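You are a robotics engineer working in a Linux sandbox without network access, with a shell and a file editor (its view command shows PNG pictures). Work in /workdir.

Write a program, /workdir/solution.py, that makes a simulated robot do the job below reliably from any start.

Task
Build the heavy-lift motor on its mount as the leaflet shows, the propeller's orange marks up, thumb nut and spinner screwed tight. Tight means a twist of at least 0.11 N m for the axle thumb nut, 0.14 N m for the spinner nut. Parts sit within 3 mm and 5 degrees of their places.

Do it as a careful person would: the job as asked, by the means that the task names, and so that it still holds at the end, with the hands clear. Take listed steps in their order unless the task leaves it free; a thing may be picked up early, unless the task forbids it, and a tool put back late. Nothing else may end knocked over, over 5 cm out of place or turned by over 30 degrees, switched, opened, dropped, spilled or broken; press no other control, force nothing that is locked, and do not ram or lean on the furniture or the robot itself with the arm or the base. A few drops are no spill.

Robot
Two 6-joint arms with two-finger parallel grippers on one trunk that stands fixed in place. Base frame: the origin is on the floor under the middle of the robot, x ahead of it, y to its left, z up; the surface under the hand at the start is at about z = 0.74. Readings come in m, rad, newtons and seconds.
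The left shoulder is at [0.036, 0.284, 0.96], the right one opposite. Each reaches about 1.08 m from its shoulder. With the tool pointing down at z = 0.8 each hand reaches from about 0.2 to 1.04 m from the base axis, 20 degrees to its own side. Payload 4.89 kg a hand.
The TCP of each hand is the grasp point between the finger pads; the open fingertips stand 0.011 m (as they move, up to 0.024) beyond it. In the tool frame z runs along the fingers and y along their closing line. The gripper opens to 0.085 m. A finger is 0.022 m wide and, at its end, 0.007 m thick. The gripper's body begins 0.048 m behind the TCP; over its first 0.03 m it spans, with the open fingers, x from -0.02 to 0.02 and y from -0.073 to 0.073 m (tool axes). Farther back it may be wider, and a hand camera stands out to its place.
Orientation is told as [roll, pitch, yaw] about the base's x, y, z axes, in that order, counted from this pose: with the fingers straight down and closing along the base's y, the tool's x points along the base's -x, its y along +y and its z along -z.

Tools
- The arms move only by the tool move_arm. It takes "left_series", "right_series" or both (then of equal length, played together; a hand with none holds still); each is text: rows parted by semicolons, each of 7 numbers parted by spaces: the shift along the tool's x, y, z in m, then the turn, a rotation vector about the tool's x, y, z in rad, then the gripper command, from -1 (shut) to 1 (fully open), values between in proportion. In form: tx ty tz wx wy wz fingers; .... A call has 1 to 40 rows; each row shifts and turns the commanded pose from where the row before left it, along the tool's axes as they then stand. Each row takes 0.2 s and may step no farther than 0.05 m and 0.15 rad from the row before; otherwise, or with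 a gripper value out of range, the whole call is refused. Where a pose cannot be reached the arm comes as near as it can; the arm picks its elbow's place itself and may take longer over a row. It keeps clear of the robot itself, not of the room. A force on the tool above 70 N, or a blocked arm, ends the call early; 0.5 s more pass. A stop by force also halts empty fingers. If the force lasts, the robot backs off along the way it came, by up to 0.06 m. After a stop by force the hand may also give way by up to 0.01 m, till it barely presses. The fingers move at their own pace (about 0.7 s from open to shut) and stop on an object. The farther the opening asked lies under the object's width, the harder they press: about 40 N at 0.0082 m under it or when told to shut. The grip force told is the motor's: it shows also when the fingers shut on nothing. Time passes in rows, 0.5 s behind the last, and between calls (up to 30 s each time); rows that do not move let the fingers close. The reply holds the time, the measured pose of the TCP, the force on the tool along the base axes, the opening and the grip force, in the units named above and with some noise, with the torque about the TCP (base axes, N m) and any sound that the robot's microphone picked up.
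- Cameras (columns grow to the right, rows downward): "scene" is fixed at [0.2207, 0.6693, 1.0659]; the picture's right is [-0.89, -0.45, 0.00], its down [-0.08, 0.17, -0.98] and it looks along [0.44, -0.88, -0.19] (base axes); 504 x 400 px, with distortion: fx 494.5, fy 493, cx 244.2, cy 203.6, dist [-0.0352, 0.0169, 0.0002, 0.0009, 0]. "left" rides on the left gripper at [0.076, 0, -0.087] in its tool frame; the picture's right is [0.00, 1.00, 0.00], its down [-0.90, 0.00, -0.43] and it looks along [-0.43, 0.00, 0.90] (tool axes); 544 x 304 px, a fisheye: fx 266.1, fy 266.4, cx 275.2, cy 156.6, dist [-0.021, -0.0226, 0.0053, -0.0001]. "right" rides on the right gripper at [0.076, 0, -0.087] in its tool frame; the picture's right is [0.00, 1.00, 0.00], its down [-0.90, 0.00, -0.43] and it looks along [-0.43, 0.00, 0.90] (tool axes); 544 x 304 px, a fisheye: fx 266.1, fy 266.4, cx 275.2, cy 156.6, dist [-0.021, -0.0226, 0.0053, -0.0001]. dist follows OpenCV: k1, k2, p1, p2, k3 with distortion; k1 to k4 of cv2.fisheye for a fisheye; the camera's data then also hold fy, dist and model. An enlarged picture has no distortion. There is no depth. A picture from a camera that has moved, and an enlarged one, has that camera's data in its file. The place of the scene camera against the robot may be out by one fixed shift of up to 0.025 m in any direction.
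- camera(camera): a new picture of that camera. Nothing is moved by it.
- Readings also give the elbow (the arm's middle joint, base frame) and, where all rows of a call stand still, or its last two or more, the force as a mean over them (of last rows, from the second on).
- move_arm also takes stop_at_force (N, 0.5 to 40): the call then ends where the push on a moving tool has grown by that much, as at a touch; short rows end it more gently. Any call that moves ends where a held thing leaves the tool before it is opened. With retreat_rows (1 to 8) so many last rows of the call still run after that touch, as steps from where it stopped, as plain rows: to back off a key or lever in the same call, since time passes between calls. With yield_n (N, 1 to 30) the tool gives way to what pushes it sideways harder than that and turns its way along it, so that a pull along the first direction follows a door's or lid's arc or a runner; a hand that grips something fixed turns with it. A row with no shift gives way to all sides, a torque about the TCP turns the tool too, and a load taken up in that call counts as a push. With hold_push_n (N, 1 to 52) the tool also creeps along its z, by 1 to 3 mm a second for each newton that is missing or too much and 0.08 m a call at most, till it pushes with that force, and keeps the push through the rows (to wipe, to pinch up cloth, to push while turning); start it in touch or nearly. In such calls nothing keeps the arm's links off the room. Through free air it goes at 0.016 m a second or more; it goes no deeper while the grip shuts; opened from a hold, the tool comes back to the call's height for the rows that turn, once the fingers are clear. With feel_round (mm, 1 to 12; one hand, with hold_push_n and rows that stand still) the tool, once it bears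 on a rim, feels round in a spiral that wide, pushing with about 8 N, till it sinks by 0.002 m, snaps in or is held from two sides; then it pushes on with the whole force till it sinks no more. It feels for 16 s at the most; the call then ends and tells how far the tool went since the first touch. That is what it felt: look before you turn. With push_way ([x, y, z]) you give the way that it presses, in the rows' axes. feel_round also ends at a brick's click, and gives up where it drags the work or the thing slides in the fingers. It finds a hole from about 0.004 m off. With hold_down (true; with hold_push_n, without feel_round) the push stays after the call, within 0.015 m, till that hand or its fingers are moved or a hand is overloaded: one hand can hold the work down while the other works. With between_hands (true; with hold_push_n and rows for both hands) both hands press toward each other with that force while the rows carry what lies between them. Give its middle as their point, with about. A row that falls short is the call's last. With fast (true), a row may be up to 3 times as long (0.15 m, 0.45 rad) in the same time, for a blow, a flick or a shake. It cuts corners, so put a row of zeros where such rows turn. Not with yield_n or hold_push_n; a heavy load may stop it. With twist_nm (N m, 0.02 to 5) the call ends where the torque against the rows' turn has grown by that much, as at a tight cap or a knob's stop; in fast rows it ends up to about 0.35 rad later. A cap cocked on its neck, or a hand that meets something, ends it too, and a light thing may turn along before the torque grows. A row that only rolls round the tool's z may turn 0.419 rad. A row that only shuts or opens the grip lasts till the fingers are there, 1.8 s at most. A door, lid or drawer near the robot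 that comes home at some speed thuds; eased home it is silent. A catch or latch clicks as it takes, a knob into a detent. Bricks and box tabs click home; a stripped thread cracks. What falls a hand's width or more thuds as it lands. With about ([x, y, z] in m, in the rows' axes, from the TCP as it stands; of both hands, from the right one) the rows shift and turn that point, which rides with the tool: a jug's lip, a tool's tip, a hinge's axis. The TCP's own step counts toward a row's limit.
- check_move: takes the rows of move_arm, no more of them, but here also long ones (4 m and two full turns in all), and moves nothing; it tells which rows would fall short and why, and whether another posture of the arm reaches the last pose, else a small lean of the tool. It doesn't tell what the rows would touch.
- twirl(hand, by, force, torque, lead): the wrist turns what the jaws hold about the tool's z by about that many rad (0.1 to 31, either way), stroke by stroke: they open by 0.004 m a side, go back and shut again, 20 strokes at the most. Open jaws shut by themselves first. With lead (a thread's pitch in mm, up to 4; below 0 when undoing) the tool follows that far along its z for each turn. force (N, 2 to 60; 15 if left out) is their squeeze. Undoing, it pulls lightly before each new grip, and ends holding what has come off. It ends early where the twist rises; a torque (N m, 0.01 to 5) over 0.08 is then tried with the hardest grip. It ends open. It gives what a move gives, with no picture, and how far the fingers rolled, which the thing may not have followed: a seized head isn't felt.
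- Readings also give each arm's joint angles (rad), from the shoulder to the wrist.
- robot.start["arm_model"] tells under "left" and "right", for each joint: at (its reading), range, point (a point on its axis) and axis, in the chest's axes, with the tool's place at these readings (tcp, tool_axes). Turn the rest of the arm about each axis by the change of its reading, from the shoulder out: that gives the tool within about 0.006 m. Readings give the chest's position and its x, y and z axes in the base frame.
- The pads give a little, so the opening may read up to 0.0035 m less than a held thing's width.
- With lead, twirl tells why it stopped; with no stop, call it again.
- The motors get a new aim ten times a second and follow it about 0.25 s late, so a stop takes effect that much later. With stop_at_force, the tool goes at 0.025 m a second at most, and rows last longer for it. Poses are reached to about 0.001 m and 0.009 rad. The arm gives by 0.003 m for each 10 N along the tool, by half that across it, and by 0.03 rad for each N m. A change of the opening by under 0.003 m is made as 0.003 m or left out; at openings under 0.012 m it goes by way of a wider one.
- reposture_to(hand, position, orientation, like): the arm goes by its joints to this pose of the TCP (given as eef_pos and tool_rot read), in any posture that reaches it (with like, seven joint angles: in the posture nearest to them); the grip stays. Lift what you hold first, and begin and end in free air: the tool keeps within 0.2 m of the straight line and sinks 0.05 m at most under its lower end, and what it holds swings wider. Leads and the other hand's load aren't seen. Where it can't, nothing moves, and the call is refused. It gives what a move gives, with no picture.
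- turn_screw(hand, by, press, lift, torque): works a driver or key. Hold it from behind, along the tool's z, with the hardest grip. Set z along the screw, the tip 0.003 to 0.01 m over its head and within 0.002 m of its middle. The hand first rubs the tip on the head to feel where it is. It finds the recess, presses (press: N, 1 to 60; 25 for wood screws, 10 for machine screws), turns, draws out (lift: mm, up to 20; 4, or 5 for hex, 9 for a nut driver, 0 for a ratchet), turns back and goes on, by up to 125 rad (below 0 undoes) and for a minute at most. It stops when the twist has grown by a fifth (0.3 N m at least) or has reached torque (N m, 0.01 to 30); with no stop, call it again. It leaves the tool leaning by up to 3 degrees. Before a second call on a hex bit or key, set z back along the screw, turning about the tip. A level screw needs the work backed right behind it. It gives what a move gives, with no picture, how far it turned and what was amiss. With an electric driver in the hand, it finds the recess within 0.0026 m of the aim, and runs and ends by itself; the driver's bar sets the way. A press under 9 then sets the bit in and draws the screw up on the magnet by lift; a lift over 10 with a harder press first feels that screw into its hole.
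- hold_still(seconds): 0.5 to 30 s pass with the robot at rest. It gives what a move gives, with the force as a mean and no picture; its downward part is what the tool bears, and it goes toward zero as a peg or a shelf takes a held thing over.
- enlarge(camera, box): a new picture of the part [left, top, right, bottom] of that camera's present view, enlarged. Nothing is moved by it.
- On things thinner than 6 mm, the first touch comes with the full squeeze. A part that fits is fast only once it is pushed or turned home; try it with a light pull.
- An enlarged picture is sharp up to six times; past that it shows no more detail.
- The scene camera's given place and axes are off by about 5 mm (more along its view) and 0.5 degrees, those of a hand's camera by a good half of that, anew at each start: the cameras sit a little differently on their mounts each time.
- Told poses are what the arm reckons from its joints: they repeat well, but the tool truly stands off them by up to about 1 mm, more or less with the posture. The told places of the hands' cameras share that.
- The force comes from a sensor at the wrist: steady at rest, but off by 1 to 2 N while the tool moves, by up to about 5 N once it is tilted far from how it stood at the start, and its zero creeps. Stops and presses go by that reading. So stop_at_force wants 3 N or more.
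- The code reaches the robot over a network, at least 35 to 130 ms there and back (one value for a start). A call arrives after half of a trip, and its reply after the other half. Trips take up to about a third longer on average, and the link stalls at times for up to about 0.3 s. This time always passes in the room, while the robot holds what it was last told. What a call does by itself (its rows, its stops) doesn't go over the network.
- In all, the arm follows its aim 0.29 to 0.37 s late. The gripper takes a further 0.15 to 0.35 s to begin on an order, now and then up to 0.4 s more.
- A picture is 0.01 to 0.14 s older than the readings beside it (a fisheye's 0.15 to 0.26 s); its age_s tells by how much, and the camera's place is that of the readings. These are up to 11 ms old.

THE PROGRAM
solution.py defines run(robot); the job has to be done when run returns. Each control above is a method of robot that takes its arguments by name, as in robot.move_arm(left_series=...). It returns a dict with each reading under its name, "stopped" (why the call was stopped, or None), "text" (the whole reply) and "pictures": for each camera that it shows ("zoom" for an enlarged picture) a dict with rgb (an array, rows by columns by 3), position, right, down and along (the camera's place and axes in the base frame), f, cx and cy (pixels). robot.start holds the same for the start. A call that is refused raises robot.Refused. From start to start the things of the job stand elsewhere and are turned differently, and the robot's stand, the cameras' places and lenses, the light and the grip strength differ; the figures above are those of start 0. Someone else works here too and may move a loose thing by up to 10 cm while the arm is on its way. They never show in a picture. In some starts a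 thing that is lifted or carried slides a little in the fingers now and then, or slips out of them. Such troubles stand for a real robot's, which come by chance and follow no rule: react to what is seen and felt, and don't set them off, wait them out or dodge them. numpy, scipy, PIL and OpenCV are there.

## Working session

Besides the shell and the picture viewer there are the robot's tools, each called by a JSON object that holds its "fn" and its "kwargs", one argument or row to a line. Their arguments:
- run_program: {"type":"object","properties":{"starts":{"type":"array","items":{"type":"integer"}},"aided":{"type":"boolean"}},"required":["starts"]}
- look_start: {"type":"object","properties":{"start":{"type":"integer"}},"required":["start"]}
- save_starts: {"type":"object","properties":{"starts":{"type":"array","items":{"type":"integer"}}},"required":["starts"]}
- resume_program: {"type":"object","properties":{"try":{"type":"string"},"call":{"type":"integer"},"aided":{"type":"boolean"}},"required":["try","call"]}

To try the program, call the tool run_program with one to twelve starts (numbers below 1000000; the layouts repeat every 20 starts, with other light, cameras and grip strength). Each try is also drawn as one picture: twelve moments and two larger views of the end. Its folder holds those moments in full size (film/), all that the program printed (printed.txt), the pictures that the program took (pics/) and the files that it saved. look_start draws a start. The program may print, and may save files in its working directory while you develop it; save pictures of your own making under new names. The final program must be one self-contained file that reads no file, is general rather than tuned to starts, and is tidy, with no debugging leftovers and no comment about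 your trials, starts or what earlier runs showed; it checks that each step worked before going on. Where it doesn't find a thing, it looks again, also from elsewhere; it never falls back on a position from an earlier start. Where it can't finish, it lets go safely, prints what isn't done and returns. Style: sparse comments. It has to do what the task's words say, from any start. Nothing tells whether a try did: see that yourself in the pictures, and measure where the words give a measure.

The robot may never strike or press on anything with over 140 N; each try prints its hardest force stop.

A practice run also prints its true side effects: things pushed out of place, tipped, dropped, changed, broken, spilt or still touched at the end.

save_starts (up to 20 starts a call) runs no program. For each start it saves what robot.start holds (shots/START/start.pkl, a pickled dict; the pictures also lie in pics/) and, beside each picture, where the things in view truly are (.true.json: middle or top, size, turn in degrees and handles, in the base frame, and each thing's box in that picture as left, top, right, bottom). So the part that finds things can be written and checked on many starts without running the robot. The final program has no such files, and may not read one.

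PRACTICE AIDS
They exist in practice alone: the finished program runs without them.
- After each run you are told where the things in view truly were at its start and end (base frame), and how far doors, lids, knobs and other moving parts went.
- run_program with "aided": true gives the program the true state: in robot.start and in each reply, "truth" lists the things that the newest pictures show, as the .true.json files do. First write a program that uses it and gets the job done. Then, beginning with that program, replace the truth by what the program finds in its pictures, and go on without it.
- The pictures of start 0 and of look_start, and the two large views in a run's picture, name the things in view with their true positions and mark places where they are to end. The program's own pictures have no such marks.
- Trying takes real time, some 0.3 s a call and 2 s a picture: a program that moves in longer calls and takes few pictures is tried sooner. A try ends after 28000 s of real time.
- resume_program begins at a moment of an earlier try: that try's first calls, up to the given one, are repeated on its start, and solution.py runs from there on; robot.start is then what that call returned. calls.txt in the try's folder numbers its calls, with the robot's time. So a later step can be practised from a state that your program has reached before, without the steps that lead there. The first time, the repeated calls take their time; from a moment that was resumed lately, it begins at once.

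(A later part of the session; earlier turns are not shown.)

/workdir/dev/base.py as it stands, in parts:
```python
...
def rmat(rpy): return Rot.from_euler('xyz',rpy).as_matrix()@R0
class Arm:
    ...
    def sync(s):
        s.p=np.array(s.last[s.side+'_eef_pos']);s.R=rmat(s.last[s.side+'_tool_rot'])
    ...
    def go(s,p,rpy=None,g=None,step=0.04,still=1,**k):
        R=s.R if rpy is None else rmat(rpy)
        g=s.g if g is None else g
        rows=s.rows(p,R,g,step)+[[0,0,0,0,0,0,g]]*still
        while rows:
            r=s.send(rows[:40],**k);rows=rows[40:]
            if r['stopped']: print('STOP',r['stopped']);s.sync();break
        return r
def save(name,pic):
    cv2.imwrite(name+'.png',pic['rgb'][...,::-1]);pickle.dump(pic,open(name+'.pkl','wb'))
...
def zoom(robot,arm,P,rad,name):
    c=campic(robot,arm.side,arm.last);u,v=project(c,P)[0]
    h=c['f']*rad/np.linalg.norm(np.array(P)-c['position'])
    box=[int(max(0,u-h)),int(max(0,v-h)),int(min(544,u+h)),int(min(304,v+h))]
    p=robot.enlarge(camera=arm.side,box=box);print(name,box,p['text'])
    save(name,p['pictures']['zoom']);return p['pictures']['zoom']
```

View /workdir/dev/v.png

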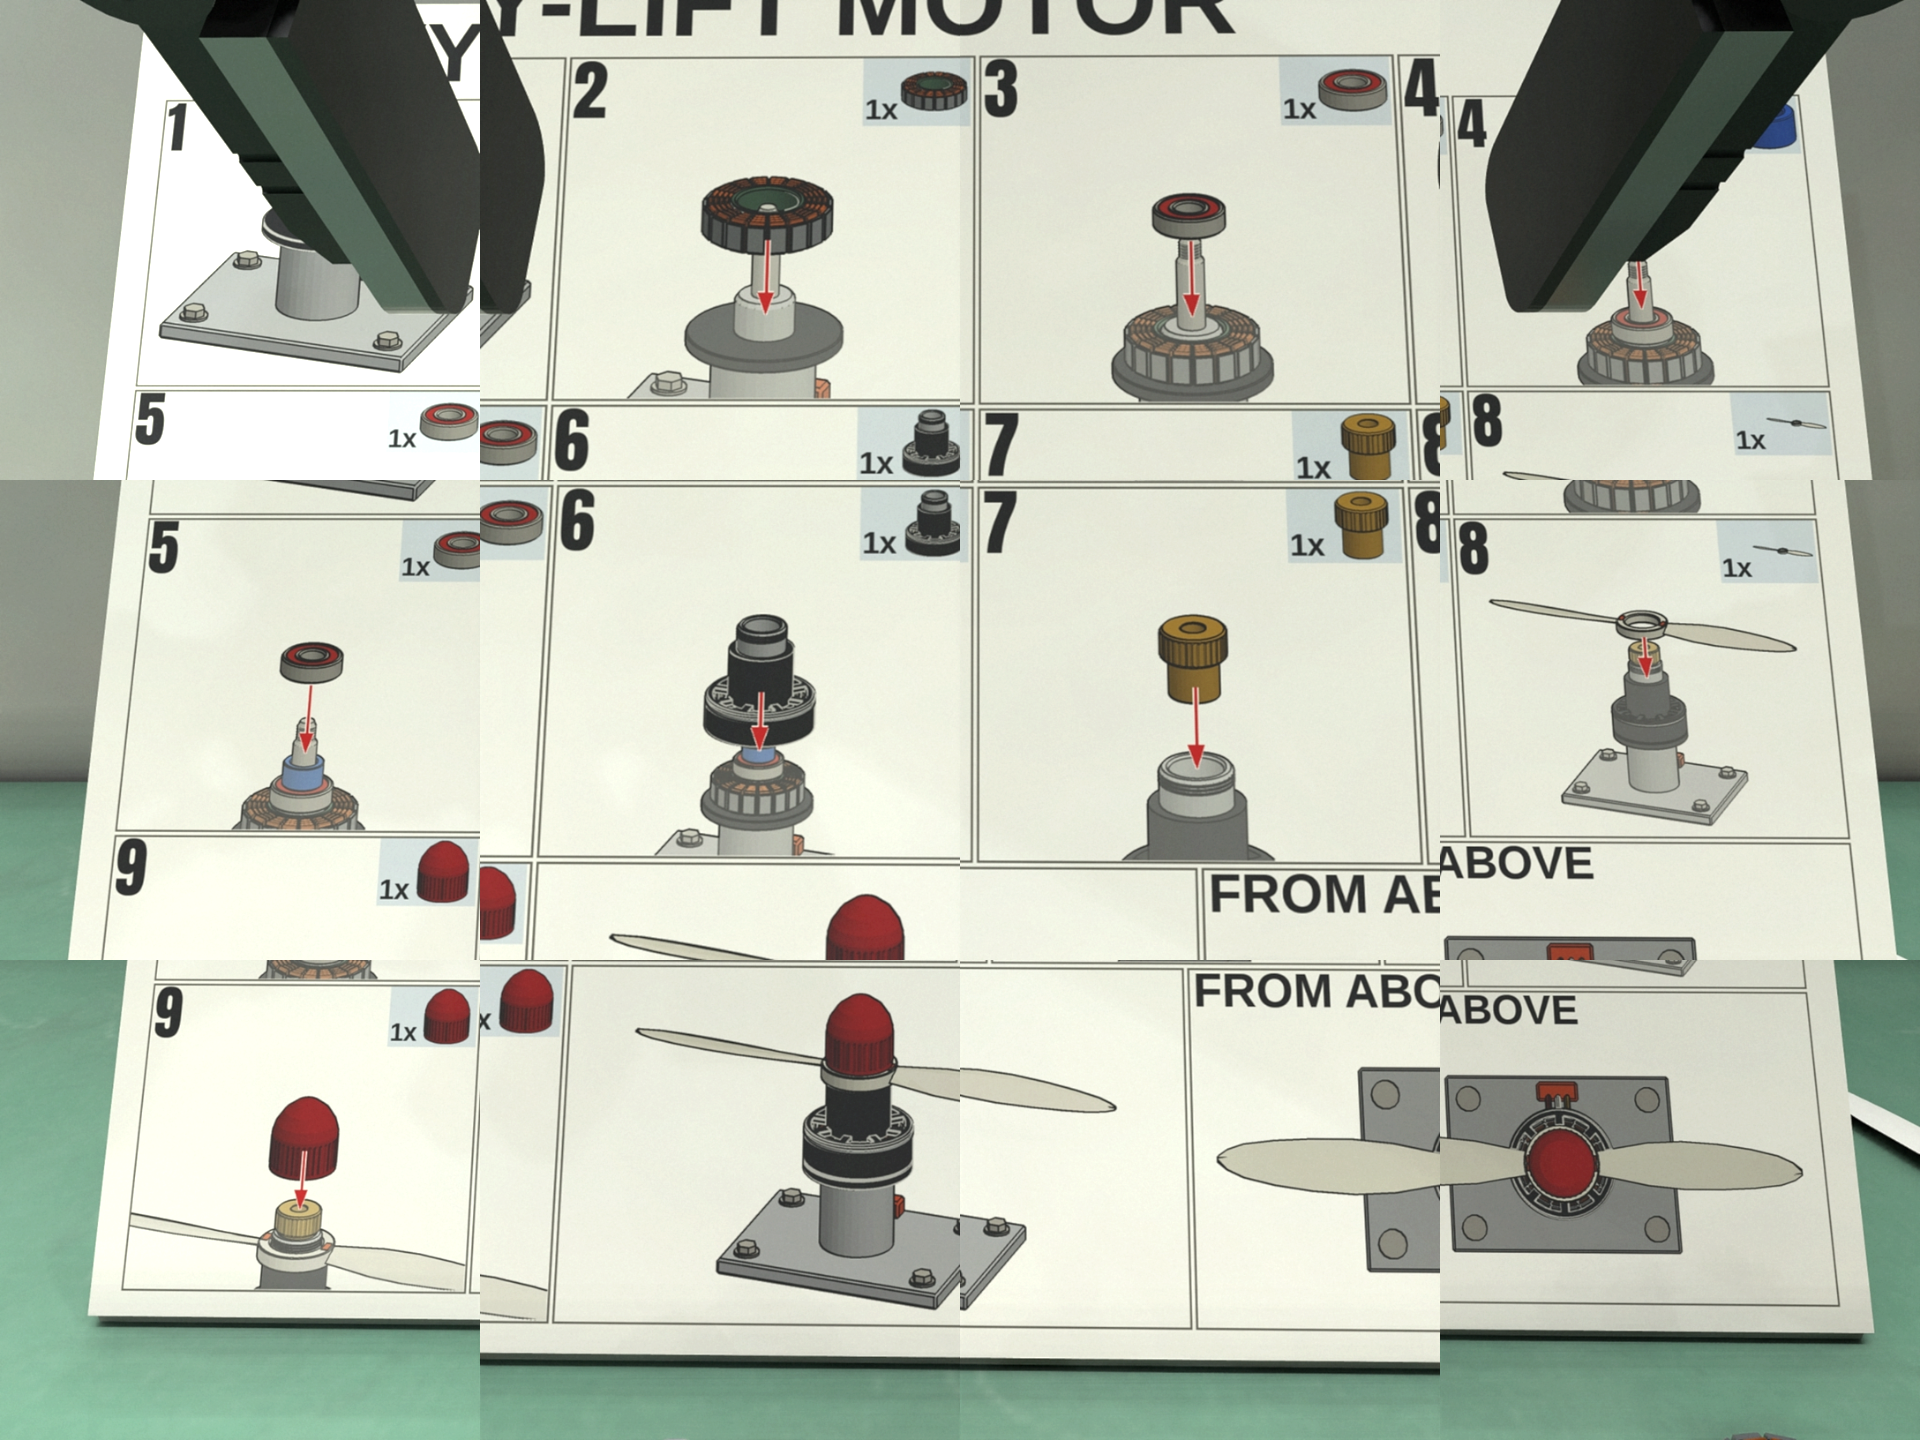

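View /workdir/runs/004_start1/top.png

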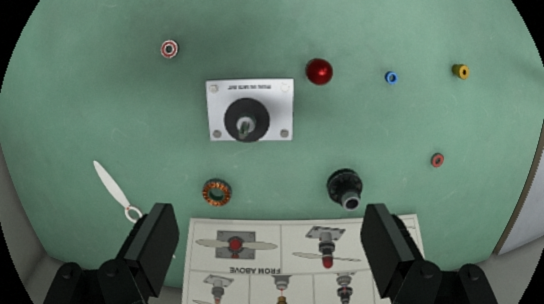

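```bash
cd /workdir; cat dev/base.py > solution.py; cat >> solution.py <<'E'
def run(robot):
    L=Arm(robot,'left');R=Arm(robot,'right')
    T=[t for t in robot.start['truth']]
    L.go([0.45,0.55,1.1])
    def look(P,pitch,dist,yaw,rad,name,arm=R):
        Rm=rmat([0,pitch,yaw]);c=Rm@np.array([0.076,0,-0.087]);a=Rm@np.array([-0.431,0,0.902])
        p=np.array(P)-a*dist-c
        arm.go([arm.p[0],arm.p[1],max(arm.p[2],0.92)],still=0)
        arm.go([p[0],p[1],max(p[2],0.92)],[0,pitch,yaw],still=0)
        r=arm.go(p,[0,pitch,yaw],still=3)
        zoom(robot,arm,P,rad,name)
    M=[0.622,-0.137,0.79]
    look(M,0.446,0.26,0,0.075,'mount_top')
    look(M,-0.75,0.24,0,0.065,'mount_side')
    look(M,-0.75,0.24,1.0,0.065,'mount_side2')
    for i,t in enumerate(T):
        if t['name']=='leaflet' or t['centre'][1]>0.19 and 'ball' in t['name']: continue
        rad=max(0.022,min(t['size'][0]*0.75,0.04))
        print(i,t)
        look(t['centre'],0.2 if t['centre'][0]<0.7 else 0,0.22,0,rad,'part%d_top'%i)
        if t['centre'][0]<0.7 and t['centre'][1]>-0.2:look(t['centre'],-0.6,0.2,0,rad,'part%d_side'%i)
        else:
            Rm=rmat([0,-0.6,0]);look(t['centre'],-0.5,0.3,0,rad,'part%d_side'%i)
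E
```

```text
(no output)
```

{"fn": "run_program", "kwargs": {
  "starts": [1],
  "aided": true
}}

```text
start 1: the program ran to its end; ended at 96 s after 77 calls; force stops 0; side effects: none; picture: runs/005_start1/film.png
truly, at the start (base frame, m): wound stator middle [0.759, -0.188, 0.747], turned -93.0 degrees; ball bearing middle [0.704, 0.187, 0.744], turned -12.0 degrees; bearing spacer middle [0.571, 0.07, 0.745], turned -161.0 degrees; ball bearing middle [0.532, -0.24, 0.744], turned 170.0 degrees; rotor bell middle [0.748, 0.016, 0.769], turned 73.0 degrees; two-blade propeller middle [0.816, -0.363, 0.744], turned -150.0 degrees; axle thumb nut middle [0.544, 0.194, 0.753], turned 165.0 degrees; spinner nut middle [0.569, -0.037, 0.758], turned -47.0 degrees; leaflet middle [0.913, -0.035, 0.873], turned -90.0 degrees
truly, at the end (base frame, m): wound stator middle [0.759, -0.188, 0.747], turned -93.0 degrees; ball bearing middle [0.704, 0.187, 0.744], turned -12.0 degrees; bearing spacer middle [0.571, 0.07, 0.745], turned -161.0 degrees; ball bearing middle [0.532, -0.24, 0.744], turned 170.0 degrees; rotor bell middle [0.748, 0.016, 0.769], turned 73.0 degrees; two-blade propeller middle [0.816, -0.363, 0.744], turned -150.0 degrees; axle thumb nut middle [0.544, 0.194, 0.753], turned 165.0 degrees; spinner nut middle [0.569, -0.037, 0.758], turned -47.0 degrees; leaflet middle [0.913, -0.035, 0.873], turned -90.0 degrees
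cy of its own
mount_side2 [203, 85, 347, 229] 3.58 times; it has an f, cx and cy of its own
0 {'name': 'wound stator', 'centre': [0.759, -0.188, 0.747], 'size': [0.048, 0.048, 0.014], 'yaw': -93.0, 'tilt': 0, 'foot_top_z': [0.74, 0.754]}
part0_top [232, 114, 319, 201] 6.13 times; it has an f, cx and cy of its own
part0_side [243, 125, 307, 189] 7.63 times; it has an f, cx and cy of its own
1 {'name': 'ball bearing', 'centre': [0.704, 0.187, 0.744], 'size': [0.026, 0.026, 0.008], 'yaw': -12.0, 'tilt': 0, 'foot_top_z': [0.74, 0.748]}
part1_top [249, 130, 302, 184] 7.63 times; it has an f, cx and cy of its own
part1_side [256, 138, 295, 177] 7.63 times; it has an f, cx and cy of its own
2 {'name': 'bearing spacer', 'centre': [0.571, 0.07, 0.745], 'size': [0.017, 0.017, 0.01], 'yaw': -161.0, 'tilt': 0, 'foot_top_z': [0.74, 0.75]}
part2_top [248, 130, 302, 183] 7.63 times; it has an f, cx and cy of its own
part2_side [247, 128, 305, 186] 7.63 times; it has an f, cx and cy of its own
3 {'name': 'ball bearing', 'centre': [0.532, -0.24, 0.744], 'size': [0.026, 0.026, 0.008], 'yaw': 170.0, 'tilt': 0, 'foot_top_z': [0.74, 0.748]}
part3_top [250, 130, 303, 183] 7.63 times; it has an f, cx and cy of its own
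part3_side [257, 137, 296, 176] 7.63 times; it has an f, cx and cy of its own
4 {'name': 'rotor bell', 'centre': [0.748, 0.016, 0.769], 'size': [0.057, 0.057, 0.057], 'yaw': 73.0, 'tilt': 0, 'foot_top_z': [0.74, 0.797]}
part4_top [227, 109, 324, 206] 5.48 times; it has an f, cx and cy of its own
part4_side [239, 122, 310, 193] 7.57 times; it has an f, cx and cy of its own
5 {'name': 'two-blade propeller', 'centre': [0.816, -0.363, 0.744], 'size': [0.254, 0.04, 0.008], 'yaw': -150.0, 'tilt': 0, 'foot_top_z': [0.74, 0.748]}
part5_top [228, 108, 325, 205] 5.47 times; it has an f, cx and cy of its own
part5_side [241, 122, 312, 193] 7.57 times; it has an f, cx and cy of its own
6 {'name': 'axle thumb nut', 'centre': [0.544, 0.194, 0.753], 'size': [0.023, 0.023, 0.026], 'yaw': 165.0, 'tilt': 0, 'foot_top_z': [0.74, 0.765]}
part6_top [251, 130, 304, 183] 7.63 times; it has an f, cx and cy of its own
part6_side [248, 129, 306, 187] 7.63 times; it has an f, cx and cy of its own
7 {'name': 'spinner nut', 'centre': [0.569, -0.037, 0.758], 'size': [0.035, 0.035, 0.037], 'yaw': -47.0, 'tilt': 0, 'foot_top_z': [0.74, 0.777]}
part7_top [246, 125, 309, 189] 7.63 times; it has an f, cx and cy of its own
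part7_side [242, 123, 312, 193] 7.63 times; it has an f, cx and cy of its own
```

```bash
cd /workdir; python3 -c "
import cv2,numpy as np
d='runs/005_start1/'
I=[cv2.resize(cv2.imread(d+'%s.png'%i)[::-1,::-1],(544,544)) for i in ['mount_top','mount_side','mount_side2']]
cv2.imwrite('dev/v.png',cv2.convertScaleAbs(np.hstack(I),alpha=1.3))
I=[cv2.resize(cv2.imread(d+'part%d_%s.png'%(i,k))[::-1,::-1],(400,400)) for i in range(8) for k in ['top','side']]
cv2.imwrite('dev/v2.png',cv2.convertScaleAbs(np.vstack([np.hstack(I[i*4:i*4+4]) for i in range(4)]),alpha=1.3))
"
```

```text
(no output)
```

View /workdir/dev/v.png

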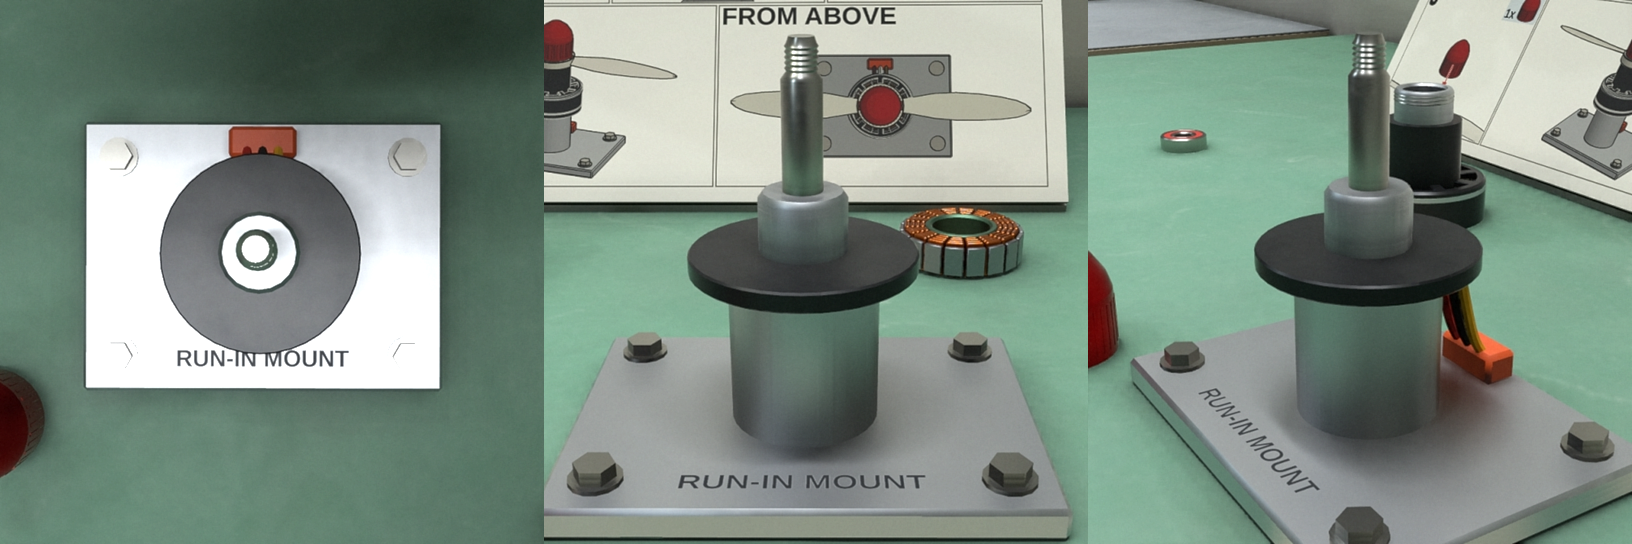

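View /workdir/dev/v2.png

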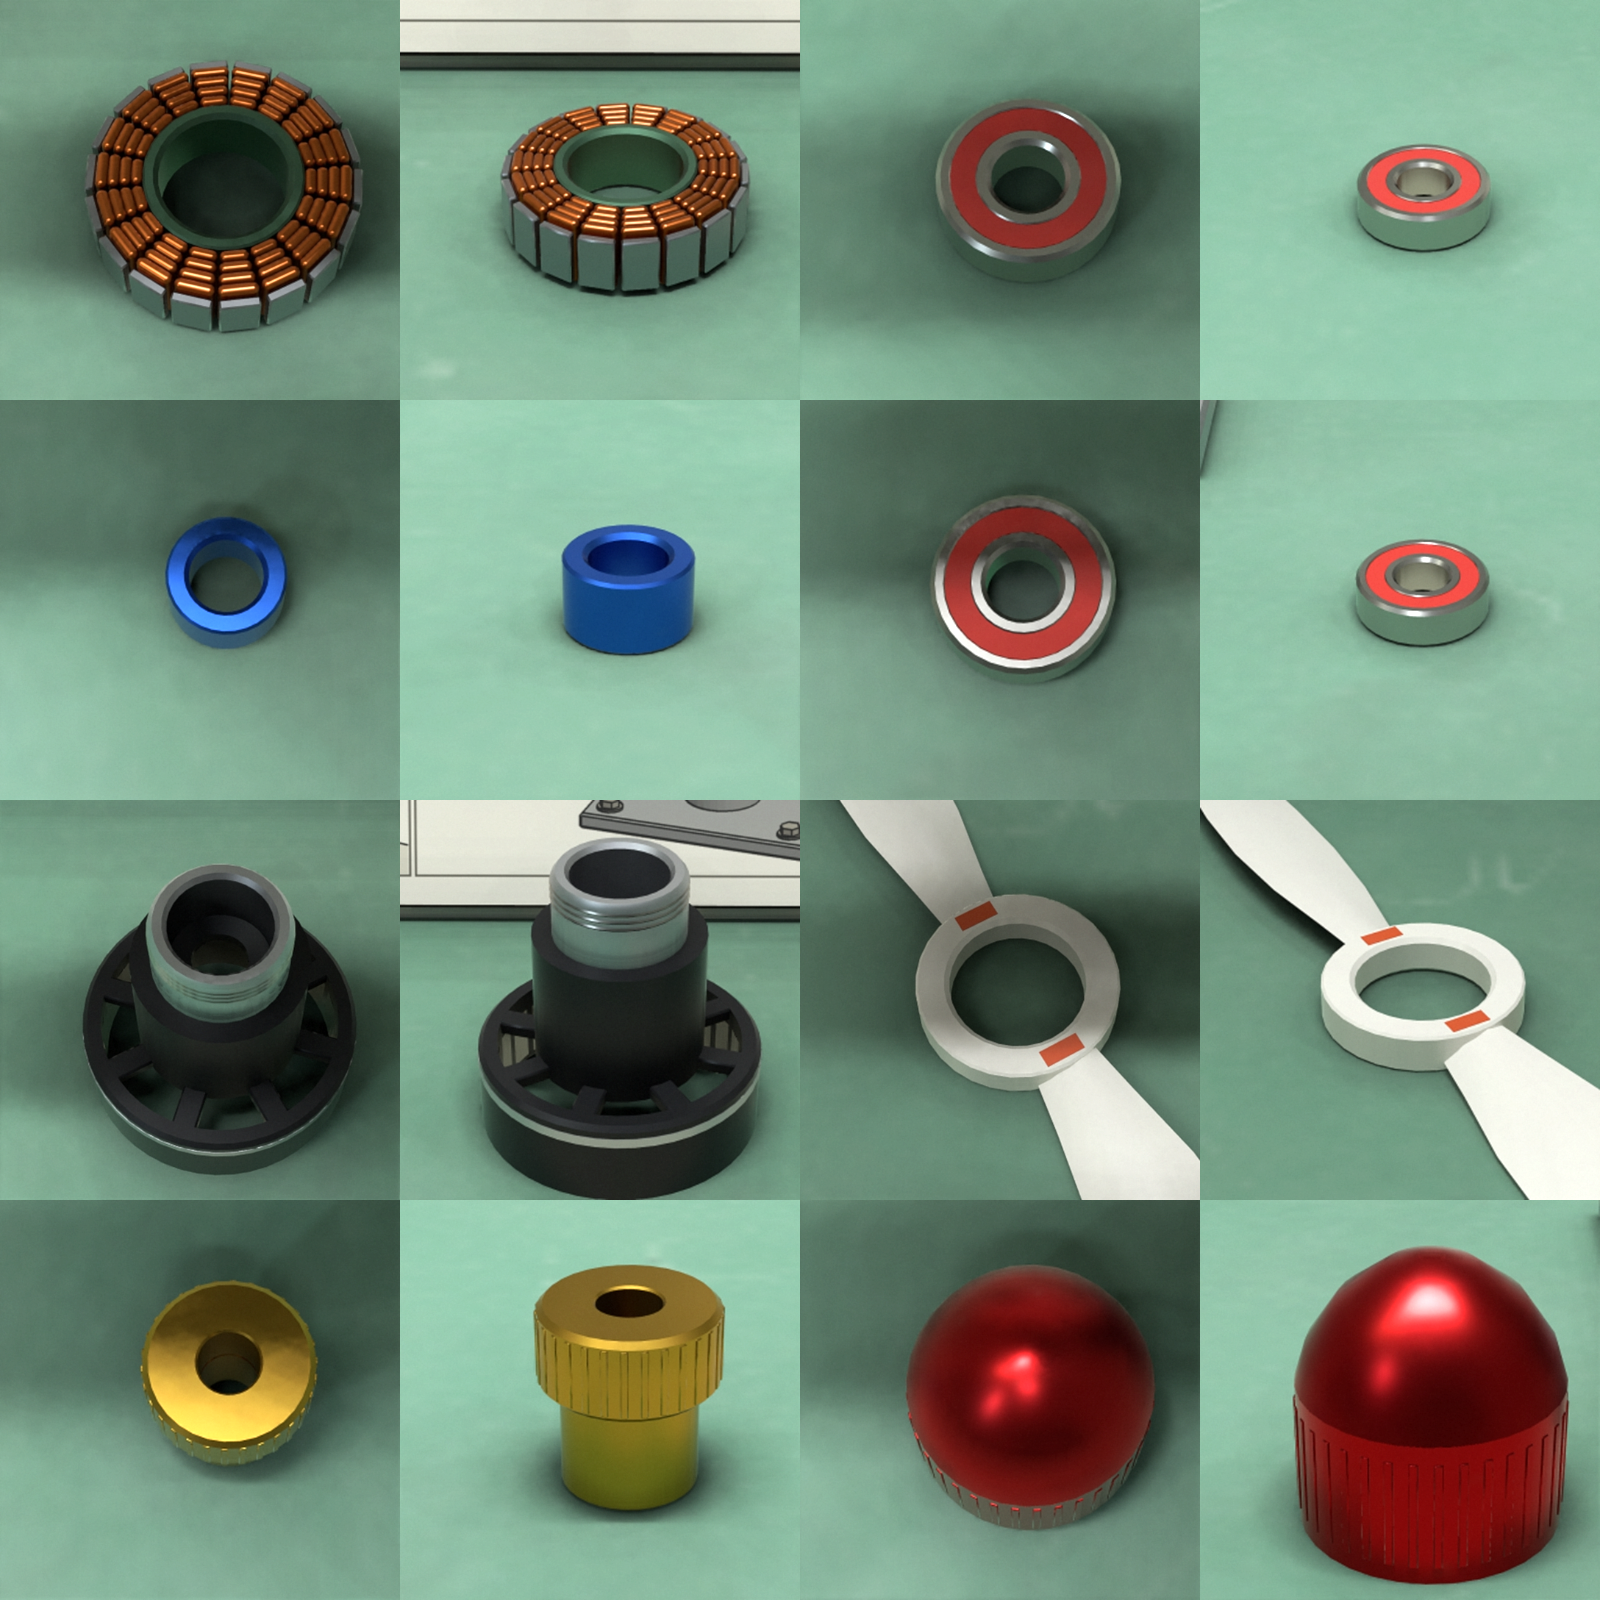

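```bash
cd /workdir
cat dev/base.py > solution.py; cat >> solution.py <<'E'
def run(robot):
    L=Arm(robot,'left');R=Arm(robot,'right')
    L.go([0.45,0.55,1.1])
    M=np.array([0.621,-0.134,0.79])
    def show(tag,r,a=R):
        print(tag,r['time'],np.round((np.array(r['right_eef_pos'])-a.p)*1000,1),np.round(Rot.from_matrix(rmat(r['right_tool_rot'])@a.R.T).as_rotvec(),3),r['right_force'],r['right_torque'],r['right_finger_gap'],r['right_grip_force'],r['stopped'])
    k=0
    R.go([M[0],M[1],1.0])
    for z in [0.98,0.89]:
        for yaw in ([-1.6,-0.8,0,0.8,1.6] if z>0.9 else [1.6,0.8,0,-0.8,-1.6]):
            r=R.go([M[0],M[1],z],[0,0,yaw],still=2);show('cal',r)
            zoom(robot,R,M+[0,0,0.01],0.045,'cal%d'%k);k+=1
    def look(P,pitch,dist,yaw,rad,name,arm=R):
        Rm=rmat([0,pitch,yaw]);c=Rm@np.array([0.076,0,-0.087]);a=Rm@np.array([-0.431,0,0.902])
        p=np.array(P)-a*dist-c
        arm.go([arm.p[0],arm.p[1],max(arm.p[2],0.92)],still=0)
        arm.go([p[0],p[1],max(p[2],0.92)],[0,pitch,yaw],still=0)
        r=arm.go(p,[0,pitch,yaw],still=3);show('look',r)
        zoom(robot,arm,P,rad,name)
    look(M+[0,0,0.02],-0.75,0.22,0,0.045,'cal10')
    look(M+[0,0,0.02],-0.75,0.22,0.8,0.045,'cal11')
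    look(M+[0,0,0.02],0.446,0.22,0,0.045,'cal12')
    R.go([0.45,-0.33,0.95],[0,0,0])
    r=R.go([0.45,-0.33,0.80],[0,0,0]);show('pos',r)
    for i in range(3):
        r=robot.hold_still(seconds=0.5);show('hold',r)
    for d in [0.0003,0.0003,0.0003,-0.0003,-0.0003,-0.0003]:
        r=R.go(R.p+[d,d,0]);show('small',r)
    for g in [1,0.6,0.35,0.1,-0.1,-0.3,-0.45,-0.6,-1]:
        r=R.go([0.45,-0.33,0.772],[0,0,0],g=g,still=4);show('g%.2f'%g,r)
        r=R.go([0.45,-0.33,0.746],step=0.001,still=0,stop_at_force=3);print('   ',g,r['right_eef_pos'],r['right_force'],r['right_finger_gap'])
        r=robot.hold_still(seconds=0.5);print('   ',r['right_eef_pos'],r['right_force'],r['right_finger_gap'])
        R.last=r;R.sync()
        r=R.go([0.45,-0.33,0.775]);show('up',r)
E
```

```text
(no output)
```

{"fn": "run_program", "kwargs": {
  "starts": [1],
  "aided": true
}}

```text
start 1: the program ran to its end; ended at 123 s after 81 calls; force stops 0; side effects: none; picture: runs/006_start1/film.png
truly, at the start (base frame, m): wound stator middle [0.759, -0.188, 0.747], turned -93.0 degrees; ball bearing middle [0.704, 0.187, 0.744], turned -12.0 degrees; bearing spacer middle [0.571, 0.07, 0.745], turned -161.0 degrees; ball bearing middle [0.532, -0.24, 0.744], turned 170.0 degrees; rotor bell middle [0.748, 0.016, 0.769], turned 73.0 degrees; two-blade propeller middle [0.816, -0.363, 0.744], turned -150.0 degrees; axle thumb nut middle [0.544, 0.194, 0.753], turned 165.0 degrees; spinner nut middle [0.569, -0.037, 0.758], turned -47.0 degrees; leaflet middle [0.913, -0.035, 0.873], turned -90.0 degrees
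truly, at the end (base frame, m): wound stator middle [0.759, -0.188, 0.747], turned -93.0 degrees; ball bearing middle [0.704, 0.187, 0.744], turned -12.0 degrees; bearing spacer middle [0.571, 0.07, 0.745], turned -161.0 degrees; ball bearing middle [0.532, -0.24, 0.744], turned 170.0 degrees; rotor bell middle [0.748, 0.016, 0.769], turned 73.0 degrees; two-blade propeller middle [0.816, -0.363, 0.744], turned -150.0 degrees; axle thumb nut middle [0.544, 0.194, 0.753], turned 165.0 degrees; spinner nut middle [0.569, -0.037, 0.758], turned -47.0 degrees
 0.761] [-0.6, 0.7, 0.6] 0.0473
up 89.9 [-0.2 -0.1  0.1] [0. 0. 0.] [-0.2, 0.8, -0.5] [-0.11, -0.03, -0.01] 0.0473 0.0 None
g-0.10 91.5 [-0.2  0.1  0. ] [-0.    -0.002 -0.002] [0.4, 0.4, 0.4] [-0.04, 0.06, 0.0] 0.0385 0.2 None
STOP stopped in row 12 (right hand): the force on the tool changed by as much as was asked; the commanded pose now lies on the row's line, as far along as the tool got
    -0.1 [0.4501, -0.3302, 0.7622] [-0.2, 1.3, 0.7] 0.0385
    [0.4501, -0.3302, 0.7622] [-0.4, 1.1, 0.3] 0.0385
up 96.7 [-0.3  0.2  0.1] [0. 0. 0.] [0.4, 0.9, -0.4] [-0.13, 0.04, -0.01] 0.0385 0.0 None
g-0.30 98.3 [-0.2  0.1 -0.3] [-0.    -0.002 -0.002] [-0.8, 0.4, 0.2] [-0.05, -0.12, -0.01] 0.0304 0.1 None
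STOP stopped in row 12 (right hand): the force on the tool changed by as much as was asked; the commanded pose now lies on the row's line, as far along as the tool got
    -0.3 [0.45, -0.3301, 0.7629] [-0.5, 0.3, -0.5] 0.0304
    [0.45, -0.3301, 0.7629] [-0.4, -0.1, -0.2] 0.0304
up 103.5 [-0.6  0.1  0. ] [0. 0. 0.] [-0.7, 0.6, -0.6] [-0.07, -0.12, -0.02] 0.0304 0.1 None
g-0.45 105.1 [-0.7  0.3  0. ] [-0.    -0.002 -0.002] [-0.5, 0.8, -0.4] [-0.11, -0.09, 0.0] 0.0231 0.2 None
STOP stopped in row 11 (right hand): the force on the tool changed by as much as was asked; the commanded pose now lies on the row's line, as far along as the tool got
    -0.45 [0.4496, -0.3299, 0.7637] [0.4, 0.7, 0.5] 0.0231
    [0.4496, -0.3299, 0.7637] [-0.3, 0.8, 0.9] 0.0231
up 109.9 [-0.4  0.1 -0.5] [0. 0. 0.] [0.2, 0.5, 0.0] [-0.06, 0.02, -0.01] 0.0231 0.0 None
g-0.60 111.6 [-0.2  0.2 -0.3] [ 0.    -0.001  0.007] [-0.2, 0.7, -0.1] [-0.07, -0.03, 0.02] 0.0172 0.1 None
STOP stopped in row 10 (right hand): the force on the tool changed by as much as was asked; the commanded pose now lies on the row's line, as far along as the tool got
    -0.6 [0.4498, -0.3297, 0.7638] [-0.3, 0.4, 0.1] 0.0172
    [0.4498, -0.3297, 0.7639] [-0.4, 0.5, -0.1] 0.0172
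up 116.3 [-0.2  0.4  0.2] [0. 0. 0.] [0.6, 1.5, -0.6] [-0.2, 0.08, -0.01] 0.0172 0.0 None
g-1.00 118.0 [ 0.1  0.3 -0.1] [ 0.     0.    -0.002] [-0.9, 0.6, -0.5] [-0.07, -0.13, -0.01] 0.0 15.7 None
STOP stopped in row 11 (right hand): the force on the tool changed by as much as was asked; the commanded pose now lies on the row's line, as far along as the tool got
    -1 [0.4501, -0.3299, 0.7635] [-0.1, 0.9, 0.2] 0.0
    [0.4501, -0.3299, 0.7635] [0.0, 0.8, 0.4] 0.0
up 122.8 [0.  0.  0.1] [0. 0. 0.] [0.1, 1.3, -0.1] [-0.17, 0.0, -0.01] 0.0 14.6 None
```

```bash
cd /workdir; grep -v "own$" runs/006_start1/printed.txt | grep -v STOP | head -50; python3 -c "
import cv2,numpy as np
d='runs/006_start1/'
I=[cv2.resize(cv2.imread(d+'cal%d.png'%i),(300,300),interpolation=cv2.INTER_AREA) for i in range(13)]
I+=[I[0]*0]*2
cv2.imwrite('dev/v.png',np.vstack([np.hstack(I[i*5:i*5+5]) for i in range(3)]))
"
```

```text
cal 8.2 [ 0.1  0.3 -0.4] [-0.    -0.002  0.001] [-0.8, 0.6, -0.2] [-0.08, -0.12, 0.03] 0.0851 0.0 None
cal 10.6 [ 0.   0.4 -0.3] [ 0.004 -0.001  0.003] [-0.1, 0.7, 0.2] [-0.1, -0.02, 0.01] 0.0851 0.0 None
cal 12.9 [ 0.5 -0.4 -0.2] [ 0.001 -0.002 -0.003] [0.0, 0.3, -0.8] [-0.02, 0.01, 0.01] 0.0851 0.0 None
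cal 15.2 [-0.1 -0.7 -0.4] [-0.001 -0.004 -0.003] [-0.9, 0.3, 0.2] [-0.03, -0.11, 0.0] 0.0851 0.1 None
cal 17.6 [-0.1 -0.5 -0.3] [ 0.002 -0.001 -0.   ] [-0.2, 0.2, 0.7] [-0.03, -0.03, 0.0] 0.0851 0.0 None
cal 19.3 [-0.2 -0.4 -0.7] [ 0.002 -0.001 -0.   ] [-0.2, 1.1, 0.7] [-0.15, -0.03, 0.03] 0.0851 0.0 None
cal 21.7 [-0.2 -0.5 -0.6] [-0.001 -0.004  0.005] [-0.5, 0.4, 0.2] [-0.05, -0.07, 0.02] 0.0851 0.1 None
cal 24.0 [-0.4 -0.3 -0.5] [-0.002 -0.002 -0.   ] [-1.0, 0.4, 0.7] [-0.06, -0.13, 0.02] 0.0851 0.1 None
cal 26.3 [-0.5 -0.3 -0.5] [-0.004  0.001  0.002] [-0.4, 0.3, 0.4] [-0.03, -0.07, 0.01] 0.0851 0.1 None
cal 28.7 [-0.1 -0.2 -0.6] [-0.003  0.     0.001] [-0.4, 1.7, -0.2] [-0.23, -0.06, 0.0] 0.0851 0.0 None
look 34.5 [-0.5  0.1 -0.2] [-0.004  0.    -0.005] [-1.1, 1.9, -0.2] [-0.24, -0.12, -0.16] 0.0851 0.1 None
look 39.3 [-0.3 -0.4 -0. ] [-0.001  0.001  0.003] [-0.3, 1.7, 0.3] [-0.26, -0.04, -0.11] 0.0851 0.0 None
look 44.7 [-0.4 -0.5 -0.2] [-0.005 -0.001 -0.003] [-0.1, 0.3, 0.0] [-0.02, -0.03, 0.0] 0.0851 0.1 None
pos 48.9 [-0.1 -0.5  0.3] [ 0.     0.002 -0.002] [-0.1, 0.4, -0.1] [-0.04, -0.02, 0.01] 0.0851 0.2 None
hold 50.0 [ 0.  -0.5  0.3] [ 0.     0.002 -0.002] [-0.1, 0.7, -0.1] [-0.09, -0.03, 0.01] 0.0851 0.0 None
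hold 51.0 [ 0.  -0.5  0.3] [ 0.     0.002 -0.002] [-0.3, 0.3, -0.2] [-0.02, -0.05, 0.02] 0.0851 0.0 None
hold 52.0 [-0.1 -0.5  0.3] [ 0.     0.002 -0.002] [-0.1, 0.3, -0.2] [-0.03, -0.02, 0.01] 0.0851 0.0 None
small 53.1 [-0.4 -0.8  0.3] [ 0.     0.002 -0.002] [0.1, 0.6, -0.3] [-0.06, 0.01, 0.01] 0.0851 0.0 None
small 54.2 [ 0.4 -0.6  0.1] [ 0.     0.002 -0.002] [-0.2, 0.0, 0.3] [0.01, -0.04, 0.0] 0.0851 0.1 None
small 55.4 [ 0.2 -0.9  0.2] [ 0.     0.002 -0.002] [-0.1, 0.0, 0.3] [0.01, -0.04, 0.0] 0.0851 0.0 None
small 56.4 [ 0.5 -0.6  0.2] [ 0.     0.002 -0.002] [-0.4, 0.4, -0.2] [-0.03, -0.09, 0.0] 0.0851 0.1 None
small 57.5 [-0.2 -0.9  0.4] [ 0.     0.002 -0.002] [-0.2, -0.2, -0.1] [0.04, -0.05, 0.0] 0.0851 0.0 None
small 58.5 [ 0.1 -0.6  0.4] [ 0.     0.002 -0.002] [-0.2, 0.0, 0.2] [0.01, -0.04, 0.0] 0.0851 0.1 None
g1.00 60.2 [ 0.  -0.7 -0.1] [ 0.     0.002 -0.002] [-0.5, 0.8, 0.7] [-0.11, -0.08, 0.03] 0.0851 0.0 None
    1 [0.4498, -0.3306, 0.7503] [-0.8, 0.9, 0.5] 0.0851
    [0.4497, -0.3306, 0.7503] [-0.9, 0.7, 0.5] 0.0851
up 67.8 [ 0.   0.5 -0.3] [0. 0. 0.] [-0.6, 0.9, 0.2] [-0.12, -0.1, -0.01] 0.0851 0.0 None
g0.60 69.4 [0.1 0.5 0.1] [ 0.     0.002 -0.002] [-0.6, 0.8, 0.2] [-0.1, -0.1, -0.01] 0.0684 0.1 None
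    0.6 [0.4503, -0.3296, 0.7564] [-0.5, 1.0, 1.2] 0.0684
    [0.4503, -0.3296, 0.7564] [-0.6, 1.3, 1.2] 0.0684
up 75.6 [ 0.1 -0.2  0. ] [ 0.002 -0.    -0.   ] [0.0, 0.6, -0.2] [-0.09, -0.02, -0.01] 0.0684 0.1 None
g0.35 77.3 [-0.4 -0.1 -0.3] [ 0.002  0.002 -0.002] [-0.2, 1.0, 0.3] [-0.14, -0.03, 0.01] 0.0572 0.0 None
    0.35 [0.45, -0.3299, 0.7592] [0.0, 0.7, 1.4] 0.0572
    [0.45, -0.3299, 0.7592] [-0.5, 0.8, 1.0] 0.0572
up 83.0 [-0.2  0.1 -0.3] [ 0.    -0.004  0.   ] [-0.1, 1.2, -0.3] [-0.14, 0.0, -0.01] 0.0572 0.1 None
g0.10 84.7 [-0.3  0.  -0.4] [-0.    -0.002 -0.002] [-0.6, 0.8, 0.2] [-0.11, -0.08, 0.01] 0.0473 0.1 None
    0.1 [0.45, -0.3303, 0.761] [-0.8, 0.6, 1.2] 0.0473
    [0.45, -0.3303, 0.761] [-0.6, 0.7, 0.6] 0.0473
up 89.9 [-0.2 -0.1  0.1] [0. 0. 0.] [-0.2, 0.8, -0.5] [-0.11, -0.03, -0.01] 0.0473 0.0 None
g-0.10 91.5 [-0.2  0.1  0. ] [-0.    -0.002 -0.002] [0.4, 0.4, 0.4] [-0.04, 0.06, 0.0] 0.0385 0.2 None
    -0.1 [0.4501, -0.3302, 0.7622] [-0.2, 1.3, 0.7] 0.0385
    [0.4501, -0.3302, 0.7622] [-0.4, 1.1, 0.3] 0.0385
up 96.7 [-0.3  0.2  0.1] [0. 0. 0.] [0.4, 0.9, -0.4] [-0.13, 0.04, -0.01] 0.0385 0.0 None
g-0.30 98.3 [-0.2  0.1 -0.3] [-0.    -0.002 -0.002] [-0.8, 0.4, 0.2] [-0.05, -0.12, -0.01] 0.0304 0.1 None
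    -0.3 [0.45, -0.3301, 0.7629] [-0.5, 0.3, -0.5] 0.0304
    [0.45, -0.3301, 0.7629] [-0.4, -0.1, -0.2] 0.0304
up 103.5 [-0.6  0.1  0. ] [0. 0. 0.] [-0.7, 0.6, -0.6] [-0.07, -0.12, -0.02] 0.0304 0.1 None
g-0.45 105.1 [-0.7  0.3  0. ] [-0.    -0.002 -0.002] [-0.5, 0.8, -0.4] [-0.11, -0.09, 0.0] 0.0231 0.2 None
    -0.45 [0.4496, -0.3299, 0.7637] [0.4, 0.7, 0.5] 0.0231
    [0.4496, -0.3299, 0.7637] [-0.3, 0.8, 0.9] 0.0231
```

View /workdir/dev/v.png

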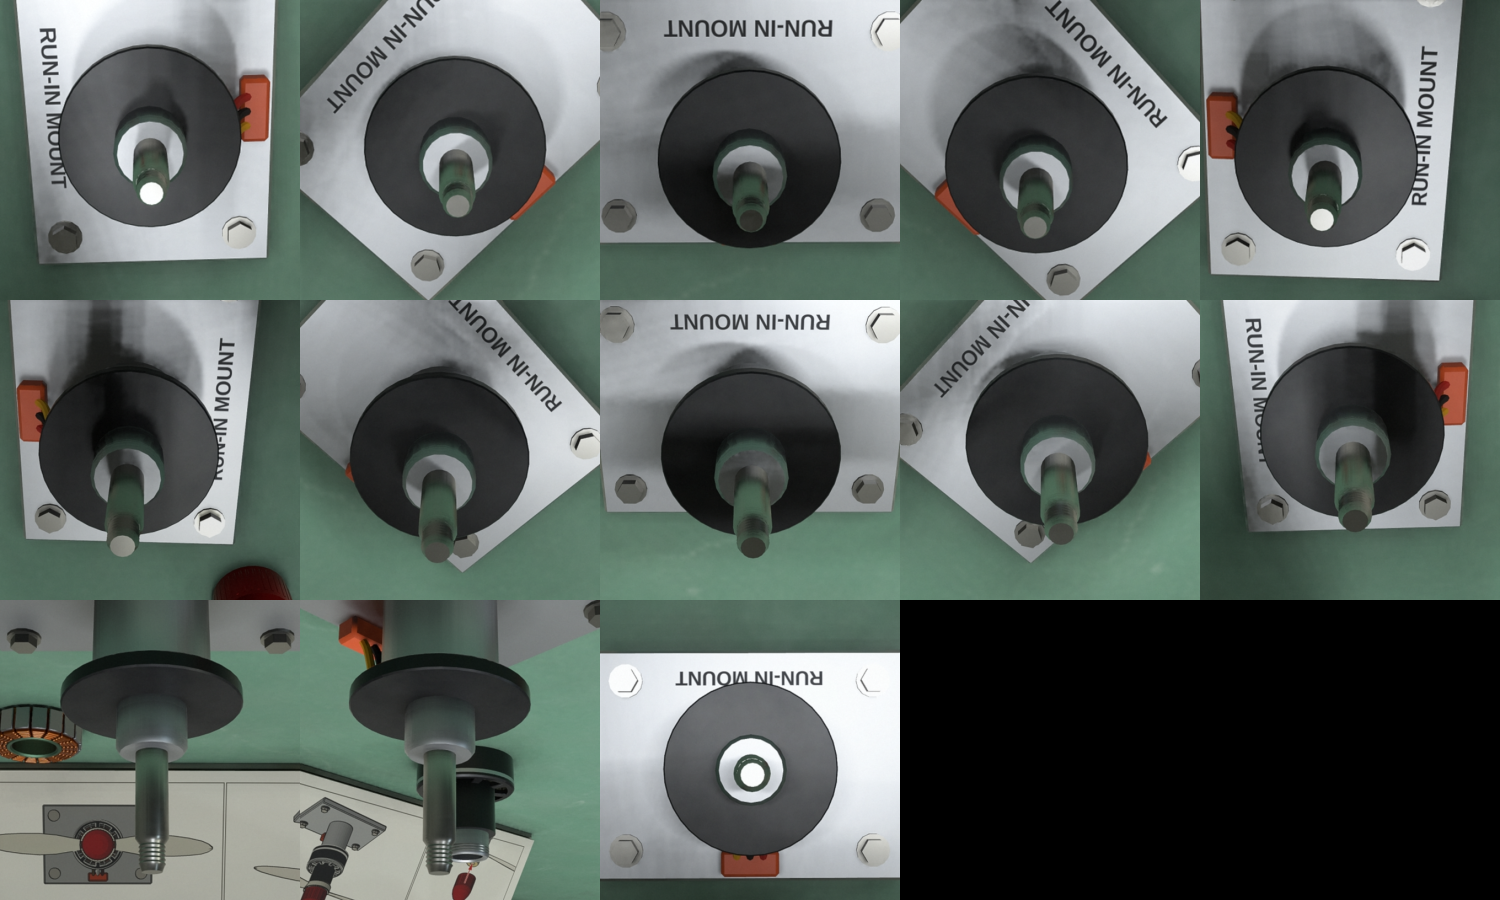

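```bash
cd /workdir
cat > dev/vis0.py <<'E'
import numpy as np, cv2, pickle
from scipy.spatial.transform import Rotation as Rot
from scipy.ndimage import map_coordinates, gaussian_filter1d
from scipy.optimize import least_squares
def load(p): return pickle.load(open(p,'rb'))
def cam(pic,d=np.zeros(6)):
    R=np.c_[pic['right'],pic['down'],pic['along']];u,_,v=np.linalg.svd(R);R=u@v
    return R@Rot.from_rotvec(d[:3]).as_matrix(),pic['position']+R@d[3:]
def proj(pic,c,P):
    q=(P-c[1])@c[0]
    return np.c_[pic['cx']+pic['f']*q[:,0]/q[:,2],pic['cy']+pic.get('fy',pic['f'])*q[:,1]/q[:,2]]
def circ(c,r,z,n=90):
    a=np.linspace(0,2*np.pi,n,endpoint=False)
    return np.c_[c[0]+r*np.cos(a),c[1]+r*np.sin(a),np.full(n,z)],np.c_[np.cos(a),np.sin(a),0*a]
def edges(F,uv,n,w):
    t=np.arange(-w,w+.01,.5)
    S=uv[:,None]+t[None,:,None]*n[:,None]
    pr=map_coordinates(F,[S[...,1],S[...,0]],order=1,mode='nearest')
    g=gaussian_filter1d(pr,2,axis=1,order=1)
    i=np.clip(g.argmax(1),1,len(t)-2);k=np.arange(len(i))
    a,b,c=g[k,i-1],g[k,i],g[k,i+1]
    o=t[i]+.25*np.clip((a-c)/np.minimum(a-2*b+c,-1e-9),-1,1)
    return uv+o[:,None]*n,b
E
cat > dev/cal0.py <<'E'
from vis0 import *
d='../runs/006_start1/'
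P=[load(d+'cal%d.pkl'%i) for i in range(13)]
F=[cv2.GaussianBlur(np.sqrt(p['rgb'].astype(np.float32).mean(2)),(0,0),1) for p in P]
def model(p,x):
    c=cam(p,x[:6]);r,z1,th=x[8:11]
    X,N=circ(x[6:8],r,z1);v=c[1]-X
    near=(v*N).sum(1)>0
    X[near,2]-=th
    uv=proj(p,c,X);t=np.roll(uv,-1,0)-np.roll(uv,1,0);n=proj(p,c,X+N*1e-4)-uv
    X2=X+np.c_[-N[:,1],N[:,0],0*N[:,0]]*1e-4;t=proj(p,c,X2)-uv
    m=np.c_[t[:,1],-t[:,0]];m*=np.sign((m*n).sum(1))[:,None];m/=np.linalg.norm(m,axis=1)[:,None]
    return uv,m
x=np.r_[np.zeros(6),0.621,-0.135,0.0265,0.79,0.003]
for w in [45,25,12,6,4,4]:
    E=[]
    for p,f in zip(P,F):
        uv,n=model(p,x);e,s=edges(f,uv,n,w);E.append((e,n,s>0.1))
    def res(x):
        return np.concatenate([(((model(p,x)[0]-e)*n).sum(1))[ok] for p,(e,n,ok) in zip(P,E)]+[x[:6]*30])
    r=least_squares(res,x,loss='cauchy',f_scale=w/6,x_scale=1e-3);x=r.x
    print(w,np.round(x*1000,2),np.median(abs(r.fun)))
np.save('cal1.npy',x[:6])
for p,(e,n,ok) in zip(P,E):
    def res(y):
        z=x.copy();z[[6,7,9]]+=y
        return ((model(p,z)[0]-e)*n).sum(1)[ok]
    r=least_squares(res,np.zeros(3),loss='cauchy',f_scale=.7,x_scale=1e-3);print(np.round(r.x*1000,2),np.median(abs(r.fun)))
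E
cd dev; python3 cal0.py
```

```text
45 [  -1.62    5.47    9.18    2.26   -1.84    5.65  624.95 -130.36   28.29
  792.11    4.33] 1.7441269495304432
25 [ 2.5000e-01  6.2000e+00  7.9900e+00  2.1100e+00 -1.7300e+00  7.9800e+00
  6.2494e+02 -1.3038e+02  2.8430e+01  7.9170e+02  3.9200e+00] 0.6396857477345196
12 [   0.98    5.93    8.33    2.17   -1.53    8.23  624.93 -130.38   28.4
  791.77    3.9 ] 0.6087420465823825
6 [   1.38    5.64    8.78    2.23   -1.44    8.34  624.91 -130.37   28.4
  791.78    3.85] 0.538939639152459
4 [   1.6     5.62    8.79    2.24   -1.39    8.38  624.91 -130.36   28.41
  791.77    3.83] 0.4863398313802395
4 [   1.58    5.61    8.8     2.24   -1.4     8.37  624.91 -130.36   28.41
  791.77    3.83] 0.48834260470383684
[-0.01  0.03  0.12] 0.19607348241825323
[ 0.02 -0.04  0.09] 0.1766754687173689
[ 0.06 -0.14 -0.51] 0.17541091818857635
[ 0.04  0.11 -0.23] 0.20943062884189917
[-0.14 -0.26 -0.08] 0.22074311361719162
[0.04 0.06 0.03] 0.21974964829815272
[ 0.14  0.2  -0.25] 0.15045774531019565
[ 0.1  -0.1  -0.46] 0.1476949281698983
[ 0.13  0.32 -0.06] 0.16487524841516585
[0.04 0.18 0.24] 0.24415519356764487
[-0.02 -0.1   0.09] 0.5278043310347402
[ 0.4  -0.08 -0.29] 0.6440799864133516
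[-0.04  0.05  0.66] 0.15026309772950086
```

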